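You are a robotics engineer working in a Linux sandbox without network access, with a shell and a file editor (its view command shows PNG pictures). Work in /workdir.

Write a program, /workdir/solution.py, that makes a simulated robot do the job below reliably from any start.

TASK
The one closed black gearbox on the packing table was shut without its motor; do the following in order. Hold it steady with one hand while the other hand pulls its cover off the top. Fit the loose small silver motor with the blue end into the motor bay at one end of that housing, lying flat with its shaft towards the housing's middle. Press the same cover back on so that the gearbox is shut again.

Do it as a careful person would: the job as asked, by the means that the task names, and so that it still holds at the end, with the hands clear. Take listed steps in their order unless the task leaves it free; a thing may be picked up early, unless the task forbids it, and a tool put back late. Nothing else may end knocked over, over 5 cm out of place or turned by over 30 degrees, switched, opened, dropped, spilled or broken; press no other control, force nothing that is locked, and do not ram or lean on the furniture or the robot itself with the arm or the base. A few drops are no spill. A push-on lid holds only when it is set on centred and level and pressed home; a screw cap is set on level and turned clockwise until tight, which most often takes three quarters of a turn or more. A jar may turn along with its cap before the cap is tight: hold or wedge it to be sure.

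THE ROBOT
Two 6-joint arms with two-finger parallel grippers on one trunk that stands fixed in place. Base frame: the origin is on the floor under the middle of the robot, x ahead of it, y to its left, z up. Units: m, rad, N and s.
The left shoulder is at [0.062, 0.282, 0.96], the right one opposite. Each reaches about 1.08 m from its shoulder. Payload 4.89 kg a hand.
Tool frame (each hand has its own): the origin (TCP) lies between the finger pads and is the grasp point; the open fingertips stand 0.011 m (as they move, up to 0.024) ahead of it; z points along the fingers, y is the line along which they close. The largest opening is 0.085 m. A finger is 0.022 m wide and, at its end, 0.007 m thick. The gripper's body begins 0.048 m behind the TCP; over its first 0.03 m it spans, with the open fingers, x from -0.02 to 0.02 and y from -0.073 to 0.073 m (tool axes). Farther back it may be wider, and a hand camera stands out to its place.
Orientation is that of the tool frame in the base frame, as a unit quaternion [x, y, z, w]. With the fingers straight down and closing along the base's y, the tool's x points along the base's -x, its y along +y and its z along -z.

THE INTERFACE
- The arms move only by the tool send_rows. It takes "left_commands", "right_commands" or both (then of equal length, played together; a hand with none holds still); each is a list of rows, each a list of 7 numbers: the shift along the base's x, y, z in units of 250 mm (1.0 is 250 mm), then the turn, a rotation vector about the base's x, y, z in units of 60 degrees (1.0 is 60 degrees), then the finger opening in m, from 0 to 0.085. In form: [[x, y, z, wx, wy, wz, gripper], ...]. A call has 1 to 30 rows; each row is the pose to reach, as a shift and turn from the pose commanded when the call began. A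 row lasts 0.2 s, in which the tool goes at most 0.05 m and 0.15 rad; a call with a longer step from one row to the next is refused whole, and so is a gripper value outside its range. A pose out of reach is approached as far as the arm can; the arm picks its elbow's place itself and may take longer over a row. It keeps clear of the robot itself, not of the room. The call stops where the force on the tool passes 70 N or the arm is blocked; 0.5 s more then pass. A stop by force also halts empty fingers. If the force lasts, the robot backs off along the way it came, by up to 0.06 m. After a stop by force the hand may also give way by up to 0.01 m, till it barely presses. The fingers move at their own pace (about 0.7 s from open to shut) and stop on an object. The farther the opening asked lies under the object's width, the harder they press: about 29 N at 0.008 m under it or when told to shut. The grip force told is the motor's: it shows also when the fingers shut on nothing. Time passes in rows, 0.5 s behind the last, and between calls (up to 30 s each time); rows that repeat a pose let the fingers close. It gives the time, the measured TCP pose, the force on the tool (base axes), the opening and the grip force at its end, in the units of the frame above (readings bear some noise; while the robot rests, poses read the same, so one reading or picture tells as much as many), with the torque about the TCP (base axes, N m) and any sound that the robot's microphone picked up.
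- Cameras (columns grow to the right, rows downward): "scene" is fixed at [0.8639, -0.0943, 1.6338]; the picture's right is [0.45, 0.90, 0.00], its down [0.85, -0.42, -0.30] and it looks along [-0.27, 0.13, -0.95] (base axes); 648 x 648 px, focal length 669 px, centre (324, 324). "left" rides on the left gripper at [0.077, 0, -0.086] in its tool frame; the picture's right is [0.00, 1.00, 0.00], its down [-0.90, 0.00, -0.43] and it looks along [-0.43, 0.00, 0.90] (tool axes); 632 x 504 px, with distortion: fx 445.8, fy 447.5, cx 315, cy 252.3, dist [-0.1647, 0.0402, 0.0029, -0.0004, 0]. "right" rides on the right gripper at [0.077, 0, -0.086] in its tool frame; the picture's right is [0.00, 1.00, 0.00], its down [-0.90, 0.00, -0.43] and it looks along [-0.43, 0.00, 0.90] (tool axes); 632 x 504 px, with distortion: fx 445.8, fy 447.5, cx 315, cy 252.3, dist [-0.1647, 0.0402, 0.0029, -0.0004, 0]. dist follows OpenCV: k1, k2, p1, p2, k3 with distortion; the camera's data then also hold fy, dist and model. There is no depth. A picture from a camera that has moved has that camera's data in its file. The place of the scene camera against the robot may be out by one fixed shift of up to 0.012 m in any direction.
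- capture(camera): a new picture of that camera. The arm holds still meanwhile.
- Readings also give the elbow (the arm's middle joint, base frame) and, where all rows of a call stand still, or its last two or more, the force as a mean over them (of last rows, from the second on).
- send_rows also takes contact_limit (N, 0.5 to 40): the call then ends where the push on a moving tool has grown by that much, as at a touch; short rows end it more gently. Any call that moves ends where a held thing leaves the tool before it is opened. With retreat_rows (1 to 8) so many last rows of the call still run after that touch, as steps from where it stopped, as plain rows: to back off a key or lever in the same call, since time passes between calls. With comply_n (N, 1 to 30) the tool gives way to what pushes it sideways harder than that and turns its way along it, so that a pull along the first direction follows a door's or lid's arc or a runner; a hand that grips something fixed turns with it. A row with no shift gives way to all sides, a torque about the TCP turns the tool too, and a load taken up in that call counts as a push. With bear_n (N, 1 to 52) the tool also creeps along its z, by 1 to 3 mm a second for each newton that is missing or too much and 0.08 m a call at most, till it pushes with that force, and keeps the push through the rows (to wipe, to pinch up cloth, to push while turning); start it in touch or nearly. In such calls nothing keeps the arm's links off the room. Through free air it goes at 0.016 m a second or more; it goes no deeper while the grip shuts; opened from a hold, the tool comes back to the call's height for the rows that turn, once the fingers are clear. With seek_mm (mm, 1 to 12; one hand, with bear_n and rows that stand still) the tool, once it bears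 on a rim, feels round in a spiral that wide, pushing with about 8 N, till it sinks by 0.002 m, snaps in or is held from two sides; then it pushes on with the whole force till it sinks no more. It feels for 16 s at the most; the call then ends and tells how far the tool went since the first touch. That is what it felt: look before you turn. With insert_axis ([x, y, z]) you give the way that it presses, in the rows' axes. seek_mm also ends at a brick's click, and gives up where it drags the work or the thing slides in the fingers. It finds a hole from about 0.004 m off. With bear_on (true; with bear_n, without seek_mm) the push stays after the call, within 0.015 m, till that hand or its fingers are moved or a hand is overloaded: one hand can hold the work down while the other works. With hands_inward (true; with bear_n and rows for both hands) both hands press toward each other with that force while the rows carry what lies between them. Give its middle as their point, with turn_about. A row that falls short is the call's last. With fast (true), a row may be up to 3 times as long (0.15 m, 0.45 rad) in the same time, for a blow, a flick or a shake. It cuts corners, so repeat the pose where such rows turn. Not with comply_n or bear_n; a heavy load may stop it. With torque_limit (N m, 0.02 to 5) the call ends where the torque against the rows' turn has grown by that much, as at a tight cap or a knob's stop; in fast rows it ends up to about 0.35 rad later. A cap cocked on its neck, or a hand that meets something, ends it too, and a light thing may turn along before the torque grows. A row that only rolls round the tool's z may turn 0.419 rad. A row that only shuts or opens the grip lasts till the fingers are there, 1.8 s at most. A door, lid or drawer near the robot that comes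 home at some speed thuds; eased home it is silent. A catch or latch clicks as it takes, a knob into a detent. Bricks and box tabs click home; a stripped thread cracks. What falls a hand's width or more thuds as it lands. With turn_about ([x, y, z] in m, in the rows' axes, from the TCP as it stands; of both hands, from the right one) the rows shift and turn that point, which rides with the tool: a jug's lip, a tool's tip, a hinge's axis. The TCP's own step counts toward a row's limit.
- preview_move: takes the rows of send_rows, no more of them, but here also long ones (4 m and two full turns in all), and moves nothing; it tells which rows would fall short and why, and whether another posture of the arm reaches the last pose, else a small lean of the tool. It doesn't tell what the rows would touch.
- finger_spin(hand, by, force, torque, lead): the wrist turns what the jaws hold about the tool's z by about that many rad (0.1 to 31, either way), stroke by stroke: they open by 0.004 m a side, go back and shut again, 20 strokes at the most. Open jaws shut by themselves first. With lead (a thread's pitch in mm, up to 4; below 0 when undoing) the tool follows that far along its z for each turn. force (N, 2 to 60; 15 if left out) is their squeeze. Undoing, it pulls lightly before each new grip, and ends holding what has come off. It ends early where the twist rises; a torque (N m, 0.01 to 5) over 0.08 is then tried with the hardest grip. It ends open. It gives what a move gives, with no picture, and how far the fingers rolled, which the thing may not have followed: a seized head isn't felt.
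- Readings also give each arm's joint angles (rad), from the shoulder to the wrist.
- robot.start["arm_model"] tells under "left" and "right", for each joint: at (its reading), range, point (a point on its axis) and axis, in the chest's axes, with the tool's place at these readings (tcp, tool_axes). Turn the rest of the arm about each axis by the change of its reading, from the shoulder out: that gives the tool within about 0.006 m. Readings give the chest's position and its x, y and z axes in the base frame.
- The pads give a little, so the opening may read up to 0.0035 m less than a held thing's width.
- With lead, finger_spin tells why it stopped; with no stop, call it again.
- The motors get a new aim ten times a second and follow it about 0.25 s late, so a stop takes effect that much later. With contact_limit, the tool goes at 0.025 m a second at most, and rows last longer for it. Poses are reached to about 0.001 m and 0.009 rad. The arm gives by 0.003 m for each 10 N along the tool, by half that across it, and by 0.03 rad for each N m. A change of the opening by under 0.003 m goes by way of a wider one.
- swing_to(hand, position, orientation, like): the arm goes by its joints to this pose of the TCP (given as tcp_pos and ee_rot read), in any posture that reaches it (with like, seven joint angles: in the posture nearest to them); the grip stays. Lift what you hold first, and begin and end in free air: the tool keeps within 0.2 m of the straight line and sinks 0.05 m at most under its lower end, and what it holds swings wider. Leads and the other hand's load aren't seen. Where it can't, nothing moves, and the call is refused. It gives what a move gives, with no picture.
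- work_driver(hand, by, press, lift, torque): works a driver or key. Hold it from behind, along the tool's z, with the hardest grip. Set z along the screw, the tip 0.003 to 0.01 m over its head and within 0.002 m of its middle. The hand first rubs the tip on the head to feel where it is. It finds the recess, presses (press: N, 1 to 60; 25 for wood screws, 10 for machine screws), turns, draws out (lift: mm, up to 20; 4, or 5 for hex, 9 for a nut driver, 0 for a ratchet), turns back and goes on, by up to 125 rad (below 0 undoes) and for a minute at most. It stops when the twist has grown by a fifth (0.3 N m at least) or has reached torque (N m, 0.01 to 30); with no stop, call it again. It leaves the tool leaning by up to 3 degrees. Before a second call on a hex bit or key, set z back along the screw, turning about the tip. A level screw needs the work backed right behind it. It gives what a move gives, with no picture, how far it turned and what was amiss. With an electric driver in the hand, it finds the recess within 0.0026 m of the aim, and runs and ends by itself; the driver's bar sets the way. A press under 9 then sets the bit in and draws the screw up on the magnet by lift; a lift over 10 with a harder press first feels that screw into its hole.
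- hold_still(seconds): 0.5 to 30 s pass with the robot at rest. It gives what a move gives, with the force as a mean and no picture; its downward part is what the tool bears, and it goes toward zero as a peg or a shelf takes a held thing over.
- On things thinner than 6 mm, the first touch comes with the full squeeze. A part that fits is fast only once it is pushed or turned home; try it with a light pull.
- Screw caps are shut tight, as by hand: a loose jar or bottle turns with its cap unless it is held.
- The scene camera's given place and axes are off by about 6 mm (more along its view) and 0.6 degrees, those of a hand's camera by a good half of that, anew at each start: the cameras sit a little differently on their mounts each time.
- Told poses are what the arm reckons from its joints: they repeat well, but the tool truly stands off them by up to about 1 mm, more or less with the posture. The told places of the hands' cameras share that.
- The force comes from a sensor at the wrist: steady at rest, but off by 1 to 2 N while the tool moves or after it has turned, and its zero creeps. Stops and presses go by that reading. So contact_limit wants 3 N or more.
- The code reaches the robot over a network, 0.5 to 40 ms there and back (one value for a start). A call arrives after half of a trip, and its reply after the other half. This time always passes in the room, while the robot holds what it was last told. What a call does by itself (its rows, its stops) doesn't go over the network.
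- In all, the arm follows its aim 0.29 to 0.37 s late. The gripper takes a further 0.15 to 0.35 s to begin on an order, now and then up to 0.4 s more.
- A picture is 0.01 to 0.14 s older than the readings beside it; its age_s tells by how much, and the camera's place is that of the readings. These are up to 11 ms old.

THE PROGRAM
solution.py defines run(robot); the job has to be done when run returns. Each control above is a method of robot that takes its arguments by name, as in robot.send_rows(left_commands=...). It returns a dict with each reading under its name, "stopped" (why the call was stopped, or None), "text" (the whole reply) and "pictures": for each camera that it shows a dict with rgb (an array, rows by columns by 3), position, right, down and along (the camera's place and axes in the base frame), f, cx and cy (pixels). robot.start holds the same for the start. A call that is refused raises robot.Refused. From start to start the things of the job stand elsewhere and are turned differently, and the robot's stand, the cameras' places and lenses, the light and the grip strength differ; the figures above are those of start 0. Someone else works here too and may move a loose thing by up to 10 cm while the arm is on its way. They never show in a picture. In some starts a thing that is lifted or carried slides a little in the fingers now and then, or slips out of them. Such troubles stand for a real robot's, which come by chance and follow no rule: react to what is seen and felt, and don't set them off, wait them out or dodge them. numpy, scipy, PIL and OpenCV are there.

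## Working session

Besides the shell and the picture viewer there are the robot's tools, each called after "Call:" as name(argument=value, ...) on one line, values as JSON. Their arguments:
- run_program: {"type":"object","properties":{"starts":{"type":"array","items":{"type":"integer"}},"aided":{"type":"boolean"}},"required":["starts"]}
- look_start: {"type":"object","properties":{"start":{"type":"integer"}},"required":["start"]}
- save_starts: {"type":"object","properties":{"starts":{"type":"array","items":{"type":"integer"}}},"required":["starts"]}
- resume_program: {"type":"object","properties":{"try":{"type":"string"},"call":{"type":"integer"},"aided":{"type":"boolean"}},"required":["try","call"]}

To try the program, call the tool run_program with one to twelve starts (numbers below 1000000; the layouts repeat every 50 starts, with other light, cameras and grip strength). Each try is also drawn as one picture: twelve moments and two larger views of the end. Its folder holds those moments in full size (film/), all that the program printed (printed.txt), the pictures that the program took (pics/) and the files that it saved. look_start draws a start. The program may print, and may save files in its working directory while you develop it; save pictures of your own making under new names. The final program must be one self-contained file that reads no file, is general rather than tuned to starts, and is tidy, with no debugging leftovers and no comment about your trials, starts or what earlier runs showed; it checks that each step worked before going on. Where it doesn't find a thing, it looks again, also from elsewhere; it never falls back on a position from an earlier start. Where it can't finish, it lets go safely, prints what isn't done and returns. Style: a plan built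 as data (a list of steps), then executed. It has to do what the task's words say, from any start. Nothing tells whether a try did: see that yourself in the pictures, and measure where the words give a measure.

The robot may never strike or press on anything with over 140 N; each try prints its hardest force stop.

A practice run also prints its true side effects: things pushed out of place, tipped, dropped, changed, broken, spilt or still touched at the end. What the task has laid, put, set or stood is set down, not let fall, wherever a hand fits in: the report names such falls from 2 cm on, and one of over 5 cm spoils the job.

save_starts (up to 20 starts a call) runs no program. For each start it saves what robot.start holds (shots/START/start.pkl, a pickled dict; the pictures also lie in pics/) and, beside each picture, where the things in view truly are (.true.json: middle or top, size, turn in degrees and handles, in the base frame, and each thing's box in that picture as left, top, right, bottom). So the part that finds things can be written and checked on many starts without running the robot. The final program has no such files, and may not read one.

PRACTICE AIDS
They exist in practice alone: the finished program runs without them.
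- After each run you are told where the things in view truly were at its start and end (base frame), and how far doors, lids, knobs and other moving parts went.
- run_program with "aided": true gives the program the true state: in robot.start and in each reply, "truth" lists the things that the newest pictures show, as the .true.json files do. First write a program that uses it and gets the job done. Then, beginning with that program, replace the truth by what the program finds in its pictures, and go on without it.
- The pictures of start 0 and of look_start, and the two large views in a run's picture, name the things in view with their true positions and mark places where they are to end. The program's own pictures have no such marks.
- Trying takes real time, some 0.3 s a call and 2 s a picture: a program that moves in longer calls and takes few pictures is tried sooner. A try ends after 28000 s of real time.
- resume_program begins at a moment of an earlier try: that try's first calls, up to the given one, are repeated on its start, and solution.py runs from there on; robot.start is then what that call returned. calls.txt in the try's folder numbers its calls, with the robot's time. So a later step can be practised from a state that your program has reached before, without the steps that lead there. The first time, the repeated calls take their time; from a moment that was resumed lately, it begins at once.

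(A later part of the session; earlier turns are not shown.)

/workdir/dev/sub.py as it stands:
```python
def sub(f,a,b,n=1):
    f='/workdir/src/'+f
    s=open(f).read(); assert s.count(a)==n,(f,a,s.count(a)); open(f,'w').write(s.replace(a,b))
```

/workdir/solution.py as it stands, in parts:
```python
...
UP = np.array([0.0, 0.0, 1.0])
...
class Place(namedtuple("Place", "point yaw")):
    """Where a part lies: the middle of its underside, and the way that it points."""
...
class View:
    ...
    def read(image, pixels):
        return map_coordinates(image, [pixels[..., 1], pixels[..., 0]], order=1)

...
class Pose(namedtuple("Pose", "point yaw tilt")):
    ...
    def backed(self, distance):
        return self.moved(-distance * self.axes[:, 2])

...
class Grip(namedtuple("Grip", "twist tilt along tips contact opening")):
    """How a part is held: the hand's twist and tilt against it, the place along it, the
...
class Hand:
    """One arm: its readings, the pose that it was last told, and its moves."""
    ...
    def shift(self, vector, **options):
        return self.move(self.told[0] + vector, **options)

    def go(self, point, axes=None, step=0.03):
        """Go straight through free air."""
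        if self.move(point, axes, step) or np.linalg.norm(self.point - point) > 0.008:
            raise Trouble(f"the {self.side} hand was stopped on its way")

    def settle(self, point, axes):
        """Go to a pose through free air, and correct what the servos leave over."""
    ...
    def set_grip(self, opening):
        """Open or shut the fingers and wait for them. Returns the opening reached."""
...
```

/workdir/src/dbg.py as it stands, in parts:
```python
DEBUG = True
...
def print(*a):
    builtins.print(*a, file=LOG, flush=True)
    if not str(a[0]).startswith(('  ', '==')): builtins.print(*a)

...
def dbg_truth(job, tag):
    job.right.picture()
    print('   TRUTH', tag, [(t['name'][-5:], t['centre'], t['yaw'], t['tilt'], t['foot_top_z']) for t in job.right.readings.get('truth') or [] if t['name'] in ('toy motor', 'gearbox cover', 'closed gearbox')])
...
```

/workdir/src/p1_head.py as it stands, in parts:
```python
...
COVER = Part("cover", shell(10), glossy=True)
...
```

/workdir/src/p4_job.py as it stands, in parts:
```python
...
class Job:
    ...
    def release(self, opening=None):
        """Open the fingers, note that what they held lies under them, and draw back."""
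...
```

View /workdir/dev/check_041.png

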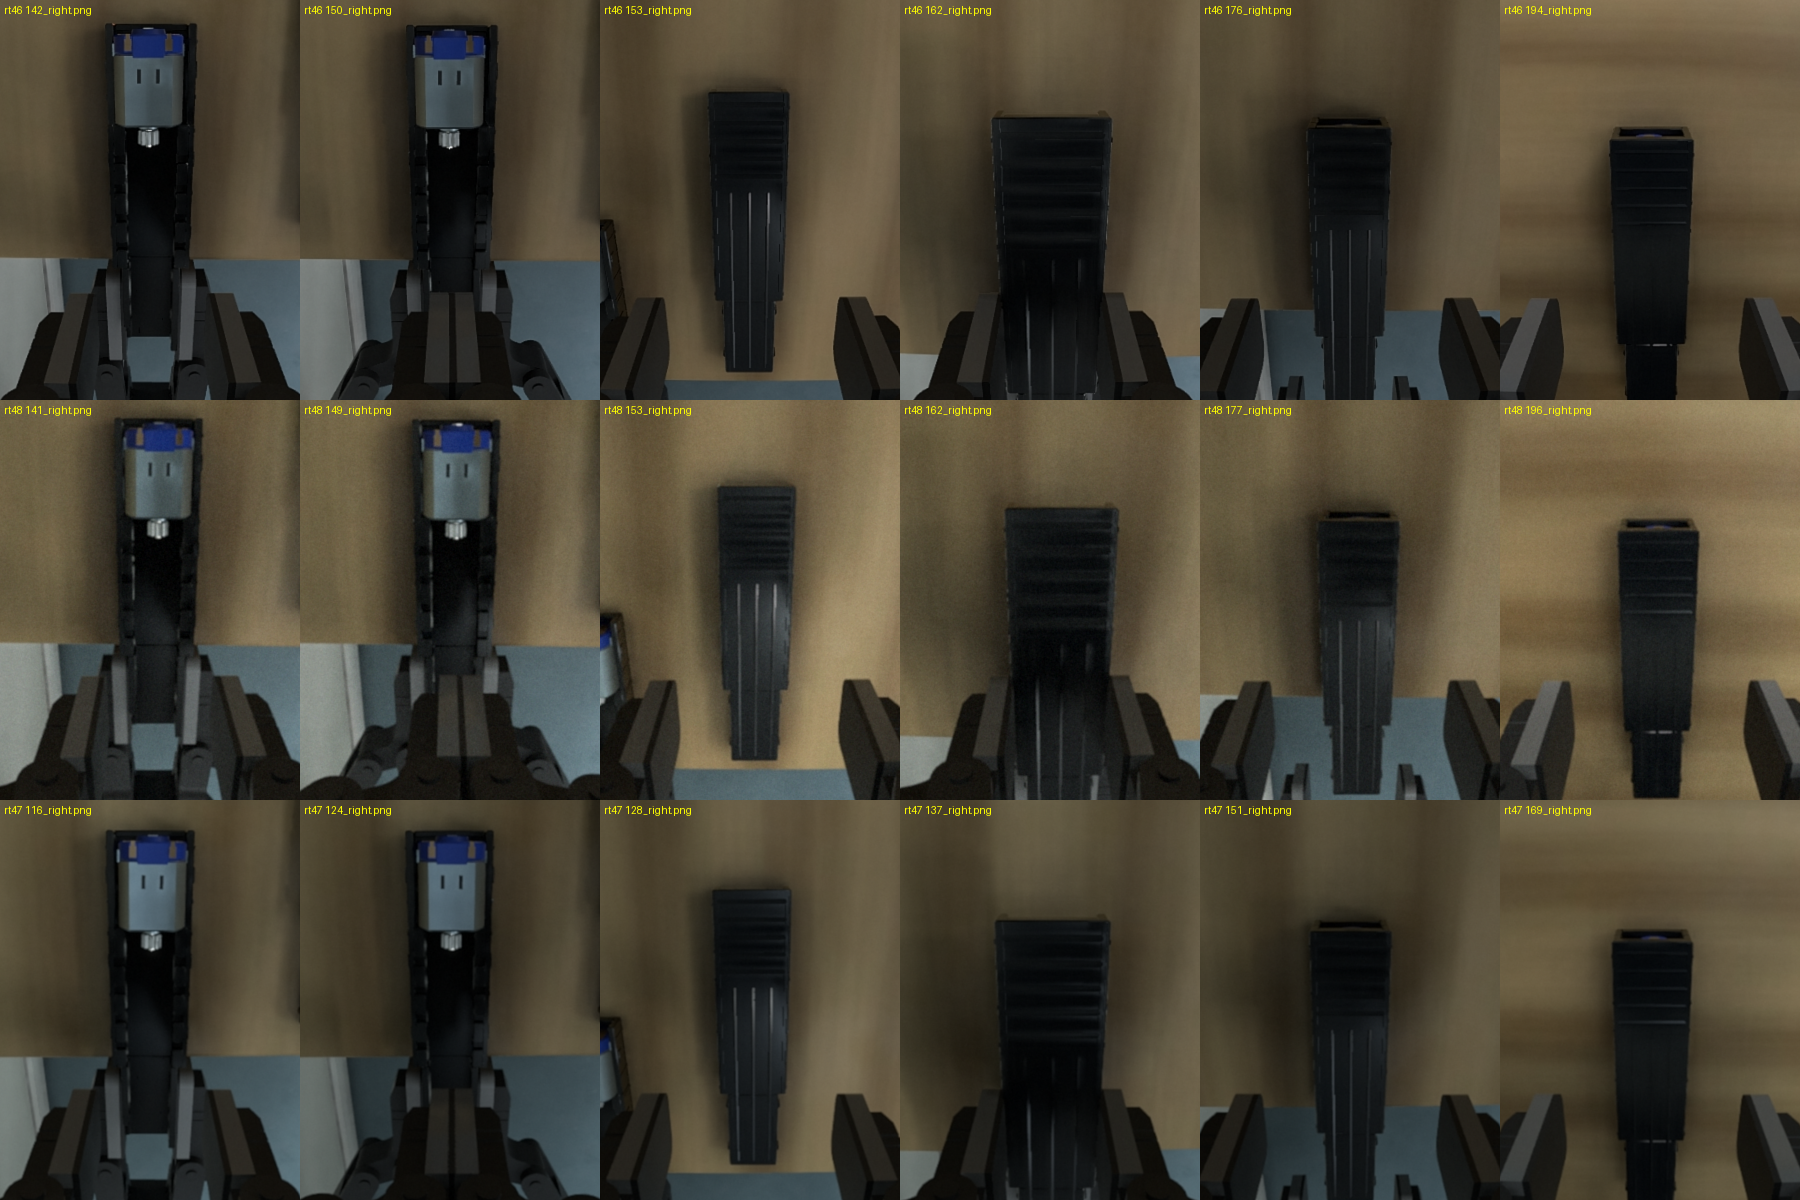

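```bash
cd /workdir && cmp solution.py bak/solution_039.py && cp bak/solution_039.py dev/probe48.py && cat >> dev/probe48.py <<'E'


def run(robot):
    readings = dict(robot.start)
    hand = Hand(robot, "right", readings)

    def show(label):
        found = {}
        for camera in ("scene", "right"):
            for thing in robot.capture(camera=camera).get("truth", []):
                if thing["name"] in ("closed gearbox", "gearbox cover", "toy motor"):
                    found[thing["name"]] = thing
        for name, thing in found.items():
            print(label, name, {k: thing[k] for k in ("centre", "yaw", "tilt", "foot_top_z")})
        return found

    box = show("end of try:")["closed gearbox"]
    place = Place(np.array([*box["centre"][:2], 0.76]), np.radians(box["yaw"]))
    pose = Grip(0, 0, -0.012, 0.0135, 0.017, 0.045).pose(place)
    hand.set_grip(0.045)
    hand.go(pose.backed(0.05).point, pose.axes)
    hand.settle(pose.point, pose.axes)
    print("width", hand.set_grip(0.0))
    hand.shift(UP * 0.015, step=0.003, rest=5)
    show("hanging by the cover:")
    hand.shift(-UP * 0.015, step=0.003, rest=2, contact_limit=6)
    hand.set_grip(0.045)
    hand.go(pose.backed(0.06).point, pose.axes)
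    show("set down:")
E
cp dev/probe48.py solution.py && python3 -c "import ast;ast.parse(open('solution.py').read())" && echo ready
```

```text
ready
```

Call:
resume_program(try="041_start48", call=165, aided=true)

```text
start 48: the program ran to its end; ended at 294 s after 14 calls; force stops 0; side effects: none; picture: runs/042_start48/film.png
truly, at the start (base frame, m): closed gearbox middle [0.693, -0.056, 0.765], turned 45.0 degrees; toy motor middle [0.537, 0.109, 0.768], turned -15.0 degrees; motor bay top [0.666, -0.084, 0.762], turned 45.0 degrees; top left spares cabinet drawer middle [0.861, 0.148, 1.008], slid to 0.0 (shut 0.0, open 0.125); second left spares cabinet drawer middle [0.861, 0.148, 0.935], slid to 0.0 (shut 0.0, open 0.125); third left spares cabinet drawer middle [0.861, 0.148, 0.862], slid to 0.0 (shut 0.0, open 0.125); gearbox cover middle [0.693, -0.056, 0.776], turned 45.0 degrees; second second spares cabinet drawer middle [0.929, 0.079, 0.935], slid to 0.0 (shut 0.0, open 0.125); bottom left spares cabinet drawer middle [0.861, 0.148, 0.789], slid to 0.0 (shut 0.0, open 0.125); third second spares cabinet drawer middle [0.929, 0.079, 0.862], slid to 0.0 (shut 0.0, open 0.125); packing box middle [1.054, -0.304, 0.79], turned -42.0 degrees; bottom second spares cabinet drawer middle [0.929, 0.079, 0.789], slid to 0.0 (shut 0.0, open 0.125)
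truly, at the end (base frame, m): closed gearbox middle [0.697, -0.053, 0.765], turned 45.0 degrees; toy motor middle [0.67, -0.079, 0.77], turned 45.0 degrees; motor bay top [0.669, -0.08, 0.762], turned 45.0 degrees; gearbox cover middle [0.697, -0.053, 0.777], turned 45.0 degrees; third left spares cabinet drawer middle [0.861, 0.148, 0.862], slid to 0.0 (shut 0.0, open 0.125); third second spares cabinet drawer middle [0.929, 0.079, 0.862], slid to 0.0 (shut 0.0, open 0.125); bottom left spares cabinet drawer middle [0.861, 0.148, 0.789], slid to 0.0 (shut 0.0, open 0.125); second left spares cabinet drawer middle [0.861, 0.148, 0.935], slid to 0.0 (shut 0.0, open 0.125); bottom second spares cabinet drawer middle [0.929, 0.079, 0.789], slid to 0.0 (shut 0.0, open 0.125); second second spares cabinet drawer middle [0.929, 0.079, 0.935], slid to 0.0 (shut 0.0, open 0.125); top left spares cabinet drawer middle [0.861, 0.148, 1.008], slid to 0.0 (shut 0.0, open 0.125); bottom third spares cabinet drawer middle [0.998, 0.011, 0.789], slid to 0.0 (shut 0.0, open 0.125); packing box middle [1.054, -0.304, 0.79], turned -42.0 degrees
truly, parts that move: top left spares cabinet drawer slides from 0 (shut) to 125 (open) mm: 0 at the start, 0 to 0 on the way, 0 at the end; second left spares cabinet drawer slides from 0 (shut) to 125 (open) mm: 0 at the start, 0 to 0 on the way, 0 at the end; third left spares cabinet drawer slides from 0 (shut) to 125 (open) mm: 0 at the start, 0 to 0 on the way, 0 at the end; second second spares cabinet drawer slides from 0 (shut) to 125 (open) mm: 0 at the start, 0 to 0 on the way, 0 at the end; bottom left spares cabinet drawer slides from 0 (shut) to 125 (open) mm: 0 at the start, 0 to 0 on the way, 0 at the end; third second spares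 cabinet drawer slides from 0 (shut) to 125 (open) mm: 0 at the start, 0 to 0 on the way, 0 at the end; bottom second spares cabinet drawer slides from 0 (shut) to 125 (open) mm: 0 at the start, 0 to 0 on the way, 0 at the end; bottom third spares cabinet drawer slides from 0 (shut) to 125 (open) mm: 0 at the start, 0 to 0 on the way, 0 at the end
end of try: closed gearbox {'centre': [0.697, -0.053, 0.765], 'yaw': 45.0, 'tilt': 0, 'foot_top_z': [0.76, 0.771]}
end of try: toy motor {'centre': [0.67, -0.079, 0.77], 'yaw': 45.0, 'tilt': 0, 'foot_top_z': [0.762, 0.777]}
end of try: gearbox cover {'centre': [0.697, -0.053, 0.777], 'yaw': 45.0, 'tilt': 0, 'foot_top_z': [0.772, 0.782]}
width 0.026
hanging by the cover: closed gearbox {'centre': [0.697, -0.053, 0.765], 'yaw': 45.0, 'tilt': 0, 'foot_top_z': [0.76, 0.771]}
hanging by the cover: toy motor {'centre': [0.67, -0.079, 0.77], 'yaw': 45.0, 'tilt': 0, 'foot_top_z': [0.762, 0.777]}
hanging by the cover: gearbox cover {'centre': [0.697, -0.053, 0.792], 'yaw': 45.0, 'tilt': 0, 'foot_top_z': [0.787, 0.797]}
set down: closed gearbox {'centre': [0.697, -0.053, 0.765], 'yaw': 45.0, 'tilt': 0, 'foot_top_z': [0.76, 0.771]}
set down: toy motor {'centre': [0.67, -0.079, 0.77], 'yaw': 45.0, 'tilt': 0, 'foot_top_z': [0.762, 0.777]}
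set down: gearbox cover {'centre': [0.697, -0.053, 0.777], 'yaw': 45.0, 'tilt': 0, 'foot_top_z': [0.772, 0.782]}
```

```bash
cd /workdir && cp bak/solution_039.py solution.py; cat src/dbg.py; cat build.sh; cat dev/sum.sh; cat dev/sub.py; grep -n "def close_cover" -A40 src/p4_job.py
```

```text
DEBUG = True
np.set_printoptions(precision=4, suppress=True, linewidth=200)
COUNT = [0]
def dbg_reply(hand, reply):
    for l in reply['text'].split('\n'):
        if not l.startswith(('time', 'left_', 'right_', 'chest', 'left joints', 'right joints')): print('   >>', reply['time'], hand.side, l.replace('the force on the tool changed by as much as was asked; the commanded pose now lies on the row', 'CONTACT')[:45 if 'was asked' in l else 220], hand.point, hand.opening)
def dbg_picture(hand, reply):
    import pickle
    COUNT[0] += 1
    pickle.dump({'pic': reply['pictures'][hand.side], 'shift': hand.camera_shift, 'side': hand.side, 'read': {k: v for k, v in hand.readings.items() if k not in ('pictures', 'arm_model')}}, open('p%02d.pkl' % COUNT[0], 'wb'))
    print('   picture', COUNT[0], hand.readings['time'])
def dbg_place(job, part, place, tag="place"):
    name = {'gearbox': 'closed gearbox', 'tipped gearbox': 'closed gearbox', 'housing': 'closed gearbox', 'cover': 'gearbox cover', 'motor': 'toy motor'}[part.name]
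    out = ''
    for t in job.right.readings.get('truth') or []:
        if t['name'] == name:
            true = Place(np.array(t['centre']), np.radians(t['yaw'])).shifted(-0.0043 if part is MOTOR else 0)
            out = 'err %s %.1f tilt %s z %.3f' % ((true.local(place.point)[:2] * 1000).round(1), np.degrees(wrap(place.yaw - true.yaw)), t['tilt'], t['centre'][2])
    print('   ' + tag, part.name, place.point, round(np.degrees(place.yaw), 1), out)

import builtins
LOG = open('log.txt', 'w')
def print(*a):
    builtins.print(*a, file=LOG, flush=True)
    if not str(a[0]).startswith(('  ', '==')): builtins.print(*a)

CHAOS = {}
SIDE = [1]
RNG = [None]
def dbg_truth(job, tag):
    job.right.picture()
    print('   TRUTH', tag, [(t['name'][-5:], t['centre'], t['yaw'], t['tilt'], t['foot_top_z']) for t in job.right.readings.get('truth') or [] if t['name'] in ('toy motor', 'gearbox cover', 'closed gearbox')])
def dbg_fault(job, target):
    name = job.held.part.name
    print('   carry', name)
    if RNG[0] is None: RNG[0] = np.random.default_rng(int(job.table.corner.point[0] * 1e9) % 100000)
    if name == 'gearbox' and CHAOS.get('tip_home' if job.motor_fitted else 'tip', 0) > 0:
        CHAOS['tip_home' if job.motor_fitted else 'tip'] -= 1
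        return dbg_tip(job, target)
    near = job.clamped and target.distance(job.places[HOUSING]) < 0.05
    key = name + ('_near' if near else '')
    if CHAOS.get(key, 0) <= 0 or RNG[0].random() < 0.2: return
    CHAOS[key] -= 1
    hand = job.right
    goal = job.held.grip.pose(target).moved(UP * CARRY_HEIGHT)
    poses = job.route(hand.pose, goal, hand.grip, True)
    poses += poses[-1:] * 3
    k = len(poses) - int(RNG[0].integers(4, 8)) if near else int(RNG[0].integers(0, len(poses) - 3))
    poses, k = poses[:30], max(0, min(k, 27))
    rows = [[*((p.point - hand.told[0]) / 0.25), *(turn_between(hand.told[1], p.axes) / (np.pi / 3)), 0.0 if i < k else 0.04] for i, p in enumerate(poses)]
    hand.readings.update(hand.robot.send_rows(right_commands=rows))
    hand.told = (hand.point, hand.axes)
    hand.shift(UP * 0.02); hand.set_grip(0.0)
    dbg_truth(job, 'dropped %s row %d of %d' % (key, k, len(poses)))
    job.check_hold()

SKEW = {}
_grasp = Job.grasp
def dbg_grasp(self, part, grip, place, width=None):
    key = {id(CLOSING_GRIP): 'cover', id(FITTING_GRIP): 'motor'}.get(id(grip))
    if RNG[0] is None: RNG[0] = np.random.default_rng(int(self.table.corner.point[0] * 1e9) % 100000)
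    if not key or SKEW.get(key, 0) <= 0: return _grasp(self, part, grip, place, width)
    SKEW[key] -= 1
    tilt = np.radians(RNG[0].uniform(7, 14)) * RNG[0].choice([-1, 1])
    along, up = RNG[0].uniform(-0.005, 0.005), RNG[0].uniform(0, 0.002)
    print('   SKEW', key, round(np.degrees(tilt), 1), round(along * 1000, 1), round(up * 1000, 1))
    class Skewed(Grip):
        def pose(s, place):
            pose = Grip.pose(s, place)
            contact = pose.point + pose.axes @ (0, 0, 0.0237)
            return Pose(contact - aim(pose.yaw, tilt) @ (0, 0, 0.0237) + heading(pose.yaw) * along + UP * (up + (0.011 * abs(np.sin(tilt)) if key == 'cover' else 0)), pose.yaw, tilt)
    _grasp(self, part, Skewed(*grip), place, width)
    self.held = self.held._replace(grip=grip)
Job.grasp = dbg_grasp

def dbg_mislead(job):
    rng = np.random.default_rng(int(job.table.corner.point[0] * 1e9) % 100000)
    for part in (GEARBOX, MOTOR):
        for _ in range(100):
            p = job.places[part]
            q = Place(p.point + rng.uniform(0.04, 0.1) * heading(rng.uniform(0, 7)), p.yaw + rng.uniform(-0.5, 0.5))
            if job.elbow_room(part, q) > 0.02: break
        job.places[part] = q
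        print('   SKEW misled', part.name, p.point, q.point)

def dbg_tip(job, target):
    hand, rng = job.right, RNG[0]
    poses = [hand.pose] + job.route(hand.pose, job.held.grip.pose(target).moved(UP * CARRY_HEIGHT), hand.grip, True)
    for _ in range(200):
        pose = poses[int(rng.integers(0, len(poses)))]
        place = job.held_place(pose).shifted(up=-CARRY_HEIGHT)
        side = SIDE[0] if _ < 150 else -SIDE[0]
        R, edge = turn(-side * heading(place.yaw) * np.radians(64)), place.at(0, side * 0.013)
        high = pose.point + UP * (0.012 - CARRY_HEIGHT)
        point, axes = edge + UP * 0.008 + R @ (high - edge), R @ pose.axes
        sp = hand_spheres(0.03)
        if (joint_angles('right', point, axes) is not None and joint_angles('right', point - 0.05 * axes[:, 2], axes) is not None and job.table.corner.local(place.point)[1] < -0.08
            and min(job.gap(p + sp[:, :3] @ axes.T, sp[:, 3], None) for p in (point, point - 0.05 * axes[:, 2])) > 0.01 and job.elbow_room(GEARBOX, place) > 0.025): break
    else:
        print('   SKEW no tip'); return
    SIDE[0] = -side
    print('   SKEW side', side)
    job.travel(pose)
    hand.move(high - UP * 0.012, step=0.01)
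    hand.set_grip(0.04); hand.move(high, rest=2); hand.set_grip(0.0)
    hand.move(high + UP * 0.02)
    hand.move(point, axes, rest=2)
    hand.feel(-UP * 0.014)
    print('   SKEW lean', hand.point - point)
    hand.set_grip(0.03)
    hand.shift(-0.05 * axes[:, 2], step=0.006)
    hand.move(pose.point + UP * 0.03, pose.axes)
    hand.set_grip(0.0)
    dbg_truth(job, 'tipped')
    job.check_hold()
#!/bin/bash
# build.sh [final]
cd /workdir
if [ "$1" = final ]; then cat src/p[1-4]_*.py | grep -v 'if DEBUG' > solution.py; else cat src/p[1-4]_*.py src/dbg.py > solution.py; fi
python3 -c "import ast;ast.parse(open('solution.py').read())" && wc -l solution.py
#!/bin/bash
# sum.sh run : short digest of each log
for d in /workdir/runs/$1_start*; do echo "## $(basename $d): $(grep -c picture $d/log.txt) pics; $(grep -h 'rim\|motor top' $d/log.txt | awk '{ if ($1=="rim") printf "rim %.4f ", $2; else printf "top %.4f ", $3}') $(grep -h 'press\b.*\[' $d/log.txt | awk '{printf "p%s ", $2}') $(grep -h tug $d/log.txt | awk '{printf "t%.1f ", $2}') $(grep -c 'grasp' $d/log.txt) grasps"; grep -h 'SKEW\|held\|drag\|TRUTH\|^Could\|^Not\|^Look\|>>' $d/log.txt | grep -v 'CONTACT\|pop\|snap' | cut -c1-270; done
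def sub(f,a,b,n=1):
    f='/workdir/src/'+f
    s=open(f).read(); assert s.count(a)==n,(f,a,s.count(a)); open(f,'w').write(s.replace(a,b))
682:def close_cover(job):
683-    """Set the cover on the housing, press it home, and try it with a light pull."""
684-    hand = job.right
685-    housing = job.measure(HOUSING)
686-    rim = housing.shifted(up=HOUSING.height)
687-    job.fetch(COVER, CLOSING_GRIP, rim.shifted(up=0.015), WIDE)
688-    offset = CLOSING_GRIP.pose(Place(np.zeros(3), 0.0)).point
689-    for nudge in np.array([0.5, 1.7, -0.7, 2.9, -1.9]) * MM:
690-        job.carry(housing.shifted(-0.015))
691-        true_offset, tilt, match = hand.look().fit_held(COVER, hand, offset)
692-        if match < 0.7:
693-            raise Trouble("the cover is not seen clearly in the fingers")
694-        home = rim.shifted(nudge).carry(true_offset)
695-        hand.settle(home + UP * 0.009, aim(housing.yaw, tilt))
696-        resting = job.left.force[2]
697-        hand.move(home - UP * 0.007, step=0.002, rest=2, contact_limit=25)
698-        if DEBUG: print('   press', nudge * 1000, ((hand.point - home) * 1000).round(1), hand.force)
699-        for lift in np.array([3.0, 4.5, 6.0, 7.5]) * MM:
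700-            hand.move(home + UP * lift, step=0.003, rest=2)
701-            if DEBUG: print('   tug', job.left.force[2] - resting, hand.force, lift)
702-            job.check_hold()
703-            if job.left.force[2] - resting > 2.5:
704-                hand.move(home)
705-                job.release()
706-                job.places.pop(COVER)
707-                return
708-    raise Trouble("the cover did not snap on")
709-
710-
711-def return_gearbox(job):
712-    job.unclamp()
713-    job.relocate(GEARBOX, GEARBOX_GRIPS, [job.home], 0.01)
714-
715-
716-def withdraw(job):
717-    job.travel(job.within_reach(job.right.pose.moved(UP * 0.08)))
718-
719-
720-# ---------------------------------------------------------------- the plan
721-
722-# A step that fails is tried again, or the plan goes back to the step that it names.
```

```bash
cd /workdir && python3 - <<'E'
import sys; sys.path.insert(0,'dev')
from sub import sub
sub('p4_job.py',"""        if DEBUG: print('   press', nudge * 1000, ((hand.point - home) * 1000).round(1), hand.force)
""","""        if DEBUG: print('   press', nudge * 1000, ((hand.point - home) * 1000).round(1), hand.force, 'left', job.left.force, resting, 'offs', (true_offset - offset) * 1000, tilt)
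        if DEBUG: dbg_cover(job, 'pressed')
""")
sub('p4_job.py',"""                job.release()
                job.places.pop(COVER)
""","""                job.release()
                if DEBUG: dbg_cover(job, 'released')
                job.places.pop(COVER)
""")
open('src/dbg.py','a').write('''
def dbg_cover(job, tag):
    if TRACE: dbg_truth(job, tag)
TRACE = False
''')
E
./build.sh; grep -n "DEBUG" src/p3_arm.py src/p4_job.py | cut -c1-200; grep -h "snap\|pop\|press\|tug" runs/038_start5702/log.txt
```

```text
1599 solution.py
src/p3_arm.py:130:            if DEBUG: dbg_reply(self, reply)
src/p3_arm.py:198:        if DEBUG: dbg_picture(self, reply)
src/p4_job.py:197:                if DEBUG: dbg_place(self, other, self.places[other], 'other')
src/p4_job.py:199:        if DEBUG: dbg_place(self, part, self.places[part])
src/p4_job.py:213:            if DEBUG: print('   measure', part.name, round(match, 2)); dbg_place(self, part, place)
src/p4_job.py:283:        if DEBUG: print('   grasp', part.name, np.round(grip, 3), opening, 'err', (self.right.point - pose.point).round(4))
src/p4_job.py:297:        if DEBUG: dbg_fault(self, target)
src/p4_job.py:308:        if DEBUG: print('   down', self.held.part.name, round(height() * 1000, 1))
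src/p4_job.py:361:        if DEBUG: print('   drag', part.name, touched, self.right.point, self.right.force, target.point - place.point)
src/p4_job.py:365:        if DEBUG: print('   dragged', self.right.point, self.right.force)
src/p4_job.py:368:        if DEBUG: dbg_truth(self, 'after drag')
src/p4_job.py:405:        if DEBUG: print('   leaned', hand.point, hand.opening, hand.force)
src/p4_job.py:488:    if DEBUG: print('   camera', shift * 1000, match)
src/p4_job.py:497:    if DEBUG: print('   height', height)
src/p4_job.py:515:    if DEBUG: print('   edge', offset, np.degrees(edge.yaw + twist), match, edge.at(0, offset) @ heading(np.pi * .75))
src/p4_job.py:529:        if DEBUG: dbg_place(job, part, job.places[part])
src/p4_job.py:580:    if DEBUG: print('   open?', view.fit_wide_end(HOUSING, housing)[1], view.fit_wide_end(GEARBOX, housing)[1])
src/p4_job.py:590:    if DEBUG: print('   pull', job.left.force, hand.force, job.left.opening, hand.opening)
src/p4_job.py:631:    if DEBUG: print('   rim', housing.local(hand.point)[2] - tip_reach(0), housing.local(hand.point), hand.opening)
src/p4_job.py:639:        if DEBUG: print('   slide', (housing.local(hand.point) * 1000).round(1), round(job.left.force @ ahead - resting, 1))
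src/p4_job.py:655:    if DEBUG: print('   motor top', top)
src/p4_job.py:698:        if DEBUG: print('   press', nudge * 1000, ((hand.point - home) * 1000).round(1), hand.force, 'left', job.left.force, resting, 'offs', (true_offset - offset) * 1000, tilt)
src/p4_job.py:699:        if DEBUG: dbg_cover(job, 'pressed')
src/p4_job.py:702:            if DEBUG: print('   tug', job.left.force[2] - resting, hand.force, lift)
src/p4_job.py:707:                if DEBUG: dbg_cover(job, 'released')
src/p4_job.py:753:        if DEBUG: print('==', step.name, job.right.readings['time'])
   >> 398.2 right heard: pop [0.5795 0.2479 0.8164] 0.02
== press the cover back on 464.8
   >> 489.6 right heard: snap [0.6056 0.2212 0.7969] 0.0259
   press 0.5 [ 0.9 -0.6  0.7] [-1.5 -6.1 15.5]
   tug 0.7000000000000002 [ 0.  -1.3 -3.7] 0.003
   tug 3.9000000000000004 [ 0.8 -1.3 -6.3] 0.0045000000000000005
```

Call:
run_program(starts=[48], aided=true)

```text
start 48: the program ran to its end; ended at 271 s after 160 calls; force stops 0; side effects: none; picture: runs/043_start48/film.png
truly, at the start (base frame, m): closed gearbox middle [0.693, -0.056, 0.765], turned 45.0 degrees; toy motor middle [0.537, 0.109, 0.768], turned -15.0 degrees; motor bay top [0.666, -0.084, 0.762], turned 45.0 degrees; top left spares cabinet drawer middle [0.861, 0.148, 1.008], slid to 0.0 (shut 0.0, open 0.125); second left spares cabinet drawer middle [0.861, 0.148, 0.935], slid to 0.0 (shut 0.0, open 0.125); third left spares cabinet drawer middle [0.861, 0.148, 0.862], slid to 0.0 (shut 0.0, open 0.125); gearbox cover middle [0.693, -0.056, 0.776], turned 45.0 degrees; second second spares cabinet drawer middle [0.929, 0.079, 0.935], slid to 0.0 (shut 0.0, open 0.125); bottom left spares cabinet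 drawer middle [0.861, 0.148, 0.789], slid to 0.0 (shut 0.0, open 0.125); third second spares cabinet drawer middle [0.929, 0.079, 0.862], slid to 0.0 (shut 0.0, open 0.125); packing box middle [1.054, -0.304, 0.79], turned -42.0 degrees; bottom second spares cabinet drawer middle [0.929, 0.079, 0.789], slid to 0.0 (shut 0.0, open 0.125)
truly, at the end (base frame, m): closed gearbox middle [0.696, -0.053, 0.765], turned 45.0 degrees; toy motor middle [0.669, -0.079, 0.77], turned 46.0 degrees; motor bay top [0.669, -0.08, 0.762], turned 45.0 degrees; gearbox cover middle [0.696, -0.053, 0.776], turned 45.0 degrees; second left spares cabinet drawer middle [0.861, 0.148, 0.935], slid to 0.0 (shut 0.0, open 0.125); third left spares cabinet drawer middle [0.861, 0.148, 0.862], slid to 0.0 (shut 0.0, open 0.125); second second spares cabinet drawer middle [0.929, 0.079, 0.935], slid to 0.0 (shut 0.0, open 0.125); third second spares cabinet drawer middle [0.929, 0.079, 0.862], slid to 0.0 (shut 0.0, open 0.125); top left spares cabinet drawer middle [0.861, 0.148, 1.008], slid to 0.0 (shut 0.0, open 0.125); bottom left spares cabinet drawer middle [0.861, 0.148, 0.789], slid to 0.0 (shut 0.0, open 0.125); bottom second spares cabinet drawer middle [0.929, 0.079, 0.789], slid to 0.0 (shut 0.0, open 0.125); second third spares cabinet drawer middle [0.998, 0.011, 0.935], slid to 0.0 (shut 0.0, open 0.125); third third spares cabinet drawer middle [0.998, 0.011, 0.862], slid to 0.0 (shut 0.0, open 0.125); bottom third spares cabinet drawer middle [0.998, 0.011, 0.789], slid to 0.0 (shut 0.0, open 0.125); bottom right spares cabinet drawer middle [1.067, -0.058, 0.789], slid to 0.0 (shut 0.0, open 0.125)
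truly, parts that move: top left spares cabinet drawer slides from 0 (shut) to 125 (open) mm: 0 at the start, 0 to 0 on the way, 0 at the end; second left spares cabinet drawer slides from 0 (shut) to 125 (open) mm: 0 at the start, 0 to 0 on the way, 0 at the end; third left spares cabinet drawer slides from 0 (shut) to 125 (open) mm: 0 at the start, 0 to 0 on the way, 0 at the end; second second spares cabinet drawer slides from 0 (shut) to 125 (open) mm: 0 at the start, 0 to 0 on the way, 0 at the end; bottom left spares cabinet drawer slides from 0 (shut) to 125 (open) mm: 0 at the start, 0 to 0 on the way, 0 at the end; third second spares cabinet drawer slides from 0 (shut) to 125 (open) mm: 0 at the start, 0 to 0 on the way, 0 at the end; bottom second spares cabinet drawer slides from 0 (shut) to 125 (open) mm: 0 at the start, 0 to 0 on the way, 0 at the end; second third spares cabinet drawer slides from 0 (shut) to 125 (open) mm: 0 at the start, 0 to 0 on the way, 0 at the end
The motor is fitted and the gearbox is shut.
```

```bash
cd /workdir && grep -A22 "== press the cover" runs/043_start48/log.txt | cut -c1-220; cat > solution.py <<'E'
def run(robot):
    for line in robot.start["text"].split("\n"):
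        if not line.startswith(("chest", "left_joint", "right_joint", "left_elbow", "right_elbow", "left joints", "right joints")):
            print(line[:200])
    found = {}
    for camera in ("left", "right"):
        for thing in robot.capture(camera=camera).get("truth", []):
            if thing["name"] in ("closed gearbox", "gearbox cover", "toy motor"):
                found[thing["name"]] = thing
    for name, thing in found.items():
        print(name, {k: thing[k] for k in ("centre", "yaw", "tilt", "foot_top_z")})
E
cp solution.py dev/probe_text.py; sed -n 128,147p runs/041_start48/calls.txt | tr '\n' ';'
```

```text
== press the cover back on 207.0
   picture 18 208.5
   measure housing 1.0
   place housing [0.5708 0.2558 0.7597] 134.9 err [-0.   0.3] -0.1 tilt 0 z 0.766
   picture 19 212.4
   cand cover [0.5596 0.1756 0.7597] 135.1 like 0.86 0.85 match 1.00 share 0.93 True
   place cover [0.5596 0.1756 0.7597] 135.1 err [-0.   0.6] 0.1 tilt 0 z 0.765
   grasp cover [0.    0.    0.    0.002 0.006 0.047] 0.026 err [-0.0003  0.0003 -0.0001]
   carry cover
   picture 20 227.5
   held [-0.3  0.2 -0.3  0.9  0.1] 0.99
   >> 233.1 right heard: snap [0.5713 0.2563 0.7959] 0.026
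   press 0.5 [ 0.8  0.2 -0.3] [-2.6 -3.7 12.5] left [ 1.6  2.7 -0.9] 0.3 offs [-0.1188  0.      0.2997] 0.015019182445934604
   tug 5.7 [ 0.  -1.6 -6.6] 0.003
== put the gearbox back 239.7
   picture 21 245.9
   cand gearbox [0.5733 0.2539 0.7597] 134.9 like 0.48 0.48 match 0.92 share 0.85 True
   place gearbox [0.5733 0.2539 0.7597] 134.9 err [-3.2 -0.2] -0.1 tilt 0 z 0.765
   grasp gearbox [ 0.     0.    -0.01   0.003  0.012  0.05 ] 0.026 err [ 0.0001 -0.      0.0001]
   carry gearbox
   >> 265.8 right stopped in row 6 (right hand): CONTACT's line [ 0.6871 -0.0618  0.7866] 0.026
   down gearbox 0.2
   picture 22 269.3
128 220.8 s send_rows;129 221.9 s send_rows;130 223.8 s send_rows;131 225.1 s send_rows;132 227.0 s send_rows;133 227.0 s capture;134 228.4 s send_rows;135 229.7 s send_rows;136 231.0 s send_rows;137 232.3 s send_rows;138 235.2 s send_rows;139 237.1 s send_rows;140 238.1 s send_rows;141 239.8 s send_rows;142 241.5 s send_rows;143 243.2 s send_rows;144 245.1 s send_rows;145 246.4 s send_rows;146 247.6 s send_rows;147 247.6 s capture;
```

Call:
resume_program(try="041_start48", call=138, aided=true)

```text
start 48: the program ran to its end; ended at 235 s after 2 calls; force stops 0; side effects: housing shut was pushed out of place; housing shut is still touched; housing shut/cap is still touched; picture: runs/044_start48/film.png
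truly, at the start (base frame, m): closed gearbox middle [0.693, -0.056, 0.765], turned 45.0 degrees; toy motor middle [0.537, 0.109, 0.768], turned -15.0 degrees; motor bay top [0.666, -0.084, 0.762], turned 45.0 degrees; top left spares cabinet drawer middle [0.861, 0.148, 1.008], slid to 0.0 (shut 0.0, open 0.125); second left spares cabinet drawer middle [0.861, 0.148, 0.935], slid to 0.0 (shut 0.0, open 0.125); third left spares cabinet drawer middle [0.861, 0.148, 0.862], slid to 0.0 (shut 0.0, open 0.125); gearbox cover middle [0.693, -0.056, 0.776], turned 45.0 degrees; second second spares cabinet drawer middle [0.929, 0.079, 0.935], slid to 0.0 (shut 0.0, open 0.125); bottom left spares cabinet drawer middle [0.861, 0.148, 0.789], slid to 0.0 (shut 0.0, open 0.125); third second spares cabinet drawer middle [0.929, 0.079, 0.862], slid to 0.0 (shut 0.0, open 0.125); packing box middle [1.054, -0.304, 0.79], turned -42.0 degrees; bottom second spares cabinet drawer middle [0.929, 0.079, 0.789], slid to 0.0 (shut 0.0, open 0.125)
truly, at the end (base frame, m): closed gearbox middle [0.571, 0.256, 0.765], turned 136.0 degrees; motor bay top [0.599, 0.229, 0.762], turned 136.0 degrees; gearbox cover middle [0.571, 0.257, 0.777], turned 136.0 degrees; bottom left spares cabinet drawer middle [0.861, 0.148, 0.789], slid to 0.0 (shut 0.0, open 0.125); third left spares cabinet drawer middle [0.861, 0.148, 0.862], slid to 0.0 (shut 0.0, open 0.125); second left spares cabinet drawer middle [0.861, 0.148, 0.935], slid to 0.0 (shut 0.0, open 0.125); top left spares cabinet drawer middle [0.861, 0.148, 1.008], slid to 0.0 (shut 0.0, open 0.125); bottom second spares cabinet drawer middle [0.929, 0.079, 0.789], slid to 0.0 (shut 0.0, open 0.125); third second spares cabinet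 drawer middle [0.929, 0.079, 0.862], slid to 0.0 (shut 0.0, open 0.125); second second spares cabinet drawer middle [0.929, 0.079, 0.935], slid to 0.0 (shut 0.0, open 0.125)
truly, parts that move: top left spares cabinet drawer slides from 0 (shut) to 125 (open) mm: 0 at the start, 0 to 0 on the way, 0 at the end; second left spares cabinet drawer slides from 0 (shut) to 125 (open) mm: 0 at the start, 0 to 0 on the way, 0 at the end; third left spares cabinet drawer slides from 0 (shut) to 125 (open) mm: 0 at the start, 0 to 0 on the way, 0 at the end; second second spares cabinet drawer slides from 0 (shut) to 125 (open) mm: 0 at the start, 0 to 0 on the way, 0 at the end; bottom left spares cabinet drawer slides from 0 (shut) to 125 (open) mm: 0 at the start, 0 to 0 on the way, 0 at the end; third second spares cabinet drawer slides from 0 (shut) to 125 (open) mm: 0 at the start, 0 to 0 on the way, 0 at the end; bottom second spares cabinet drawer slides from 0 (shut) to 125 (open) mm: 0 at the start, 0 to 0 on the way, 0 at the end; bottom third spares cabinet drawer slides from 0 (shut) to 125 (open) mm: 0 at the start, 0 to 0 on the way, 0 at the end
time: 235.2
left_tcp_pos: [0.5359, 0.2909, 0.7576]
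left_ee_rot: [0.657, -0.264, 0.653, 0.268]
left_ft_force: [0.5, 1.4, -1.9]
left_mean force: [0.72, 1.25, -0.69]
left_torque: [0.11, 0.03, 0.0]
left_gripper_width: 0.02
left_grasp_force: 33.8
right_tcp_pos: [0.5705, 0.2575, 0.7935]
right_ee_rot: [0.928, -0.374, 0.005, 0.001]
right_ft_force: [-1.7, -2.6, 9.8]
right_mean force: [-1.56, -2.77, 9.56]
right_torque: [0.0, 0.04, 0.01]
right_gripper_width: 0.026
right_grasp_force: 33.3
closed gearbox {'centre': [0.571, 0.256, 0.765], 'yaw': 136.0, 'tilt': 0, 'foot_top_z': [0.76, 0.771]}
toy motor {'centre': [0.598, 0.23, 0.77], 'yaw': 136.0, 'tilt': 0, 'foot_top_z': [0.762, 0.777]}
gearbox cover {'centre': [0.571, 0.257, 0.777], 'yaw': 136.0, 'tilt': 0, 'foot_top_z': [0.772, 0.782]}
```

Call:
resume_program(try="041_start48", call=140, aided=true)

```text
start 48: the program ran to its end; ended at 238 s after 2 calls; force stops 0; side effects: housing shut was pushed out of place; housing shut is still touched; housing shut/cap is still touched; picture: runs/045_start48/film.png
truly, at the start (base frame, m): closed gearbox middle [0.693, -0.056, 0.765], turned 45.0 degrees; toy motor middle [0.537, 0.109, 0.768], turned -15.0 degrees; motor bay top [0.666, -0.084, 0.762], turned 45.0 degrees; top left spares cabinet drawer middle [0.861, 0.148, 1.008], slid to 0.0 (shut 0.0, open 0.125); second left spares cabinet drawer middle [0.861, 0.148, 0.935], slid to 0.0 (shut 0.0, open 0.125); third left spares cabinet drawer middle [0.861, 0.148, 0.862], slid to 0.0 (shut 0.0, open 0.125); gearbox cover middle [0.693, -0.056, 0.776], turned 45.0 degrees; second second spares cabinet drawer middle [0.929, 0.079, 0.935], slid to 0.0 (shut 0.0, open 0.125); bottom left spares cabinet drawer middle [0.861, 0.148, 0.789], slid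 to 0.0 (shut 0.0, open 0.125); third second spares cabinet drawer middle [0.929, 0.079, 0.862], slid to 0.0 (shut 0.0, open 0.125); packing box middle [1.054, -0.304, 0.79], turned -42.0 degrees; bottom second spares cabinet drawer middle [0.929, 0.079, 0.789], slid to 0.0 (shut 0.0, open 0.125)
truly, at the end (base frame, m): closed gearbox middle [0.571, 0.257, 0.766], turned 136.0 degrees; motor bay top [0.599, 0.23, 0.762], turned 136.0 degrees; gearbox cover middle [0.571, 0.257, 0.776], turned 136.0 degrees; bottom left spares cabinet drawer middle [0.861, 0.148, 0.789], slid to 0.0 (shut 0.0, open 0.125); third left spares cabinet drawer middle [0.861, 0.148, 0.862], slid to 0.0 (shut 0.0, open 0.125); second left spares cabinet drawer middle [0.861, 0.148, 0.935], slid to 0.0 (shut 0.0, open 0.125); top left spares cabinet drawer middle [0.861, 0.148, 1.008], slid to 0.0 (shut 0.0, open 0.125); bottom second spares cabinet drawer middle [0.929, 0.079, 0.789], slid to 0.0 (shut 0.0, open 0.125); third second spares cabinet drawer middle [0.929, 0.079, 0.862], slid to 0.0 (shut 0.0, open 0.125); second second spares cabinet drawer middle [0.929, 0.079, 0.935], slid to 0.0 (shut 0.0, open 0.125)
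truly, parts that move: top left spares cabinet drawer slides from 0 (shut) to 125 (open) mm: 0 at the start, 0 to 0 on the way, 0 at the end; second left spares cabinet drawer slides from 0 (shut) to 125 (open) mm: 0 at the start, 0 to 0 on the way, 0 at the end; third left spares cabinet drawer slides from 0 (shut) to 125 (open) mm: 0 at the start, 0 to 0 on the way, 0 at the end; second second spares cabinet drawer slides from 0 (shut) to 125 (open) mm: 0 at the start, 0 to 0 on the way, 0 at the end; bottom left spares cabinet drawer slides from 0 (shut) to 125 (open) mm: 0 at the start, 0 to 0 on the way, 0 at the end; third second spares cabinet drawer slides from 0 (shut) to 125 (open) mm: 0 at the start, 0 to 0 on the way, 0 at the end; bottom second spares cabinet drawer slides from 0 (shut) to 125 (open) mm: 0 at the start, 0 to 0 on the way, 0 at the end
time: 238.1
left_tcp_pos: [0.5361, 0.2914, 0.7575]
left_ee_rot: [0.657, -0.263, 0.654, 0.268]
left_ft_force: [1.8, 1.7, 2.1]
left_torque: [-0.08, -0.2, 0.07]
left_gripper_width: 0.02
left_grasp_force: 33.7
right_tcp_pos: [0.5708, 0.2569, 0.7964]
right_ee_rot: [0.927, -0.374, 0.003, 0.002]
right_ft_force: [-2.5, -4.4, 3.9]
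right_torque: [0.14, 0.2, 0.1]
right_gripper_width: 0.026
right_grasp_force: 33.2
closed gearbox {'centre': [0.571, 0.257, 0.766], 'yaw': 136.0, 'tilt': 0, 'foot_top_z': [0.76, 0.771]}
toy motor {'centre': [0.598, 0.231, 0.77], 'yaw': 136.0, 'tilt': 0, 'foot_top_z': [0.762, 0.778]}
gearbox cover {'centre': [0.571, 0.257, 0.776], 'yaw': 136.0, 'tilt': 0, 'foot_top_z': [0.771, 0.781]}
```

```bash
cd /workdir && cmp solution.py dev/probe_text.py && echo "probe in place"; sed -n 105,200p src/p3_arm.py
```

```text
probe in place
        return Rotation.from_quat(self.readings[self.side + "_ee_rot"]).as_matrix()

    @property
    def opening(self):
        return self.readings[self.side + "_gripper_width"]

    @property
    def force(self):
        return np.array(self.readings[self.side + "_ft_force"])

    @property
    def pose(self):
        point, axes = self.told
        yaw = np.arctan2(-axes[0, 1], axes[1, 1])
        return Pose(point, yaw, np.arctan2(axes[:, 2] @ heading(yaw), -axes[2, 2]))

    def follow(self, path, **limits):
        """Go through (point, axes) pairs. Returns whether the arm stopped on the way."""
        for first in range(0, len(path), 30):
            chunk = path[first:first + 30]
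            rows = [[*((point - self.told[0]) / 0.25),
                     *(turn_between(self.told[1], axes) / (np.pi / 3)), self.grip]
                    for point, axes in chunk]
            reply = self.robot.send_rows(**{self.side + "_commands": rows}, **limits)
            self.readings.update(reply)
            if DEBUG: dbg_reply(self, reply)
            if reply["stopped"] or "out of reach" in reply["text"]:
                self.told = (self.point, self.axes)
                return True
            self.told = chunk[-1]
        return False

    def move(self, point, axes=None, step=0.03, rest=1, **limits):
        """Go straight to a pose. Returns whether the arm stopped on the way."""
        start, start_axes = self.told
        twist = np.zeros(3) if axes is None else turn_between(start_axes, axes)
        count = int(max(np.linalg.norm(point - start) / step, np.linalg.norm(twist) / 0.12)) + 1
        path = [(start + t * (point - start), turn(t * twist) @ start_axes)
                for t in np.arange(1, count + 1) / count]
        return self.follow(path + path[-1:] * rest, **limits)

    def shift(self, vector, **options):
        return self.move(self.told[0] + vector, **options)

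    def go(self, point, axes=None, step=0.03):
        """Go straight through free air."""
        if self.move(point, axes, step) or np.linalg.norm(self.point - point) > 0.008:
            raise Trouble(f"the {self.side} hand was stopped on its way")

    def settle(self, point, axes):
        """Go to a pose through free air, and correct what the servos leave over."""
        self.go(point, axes, step=0.015)
        for _ in range(3):
            if np.linalg.norm(self.point - point) < 0.5 * MM:
                break
            self.told = (self.point, self.axes)
            self.move(point, axes, rest=2)

    def feel(self, vector):
        """Creep along the vector. Returns whether something was touched."""
        return self.shift(vector, step=1.0 * MM, rest=0, contact_limit=4)

    def wipe(self, vector):
        """Move along the vector while the fingertips press lightly on what they touch."""
        self.shift(np.zeros(3), rest=4, bear_n=5)
        self.shift(vector, step=0.004, bear_n=5)
        self.told = (self.point, self.axes)

        """Open or shut the fingers and wait for them. Returns the opening reached."""
        self.grip = opening
        for _ in range(4):
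            before = self.opening
            self.follow([self.told] * 3)
            if abs(self.opening - opening) < 1.5 * MM:
                break
            if self.readings[self.side + "_grasp_force"] > 15 and self.opening <= before + MM:
                break
        return self.opening

    def swing(self, point, axes, angles):
        """Go by the joints to a pose, in the posture nearest to the given angles."""
        reply = self.robot.swing_to(hand=self.side, position=list(point),
                                    orientation=list(Rotation.from_matrix(axes).as_quat()),
                                    like=list(np.insert(angles, 2, 0.0)))
        self.readings.update(reply)
        self.told = (self.point, self.axes)
        if reply["stopped"] or np.linalg.norm(self.point - point) > 0.01:
            raise Trouble(f"the {self.side} arm could not change its posture")

    def picture(self):
        reply = self.robot.capture(camera=self.side)
        self.readings.update(reply)
        if DEBUG: dbg_picture(self, reply)
        return reply["pictures"][self.side]
```

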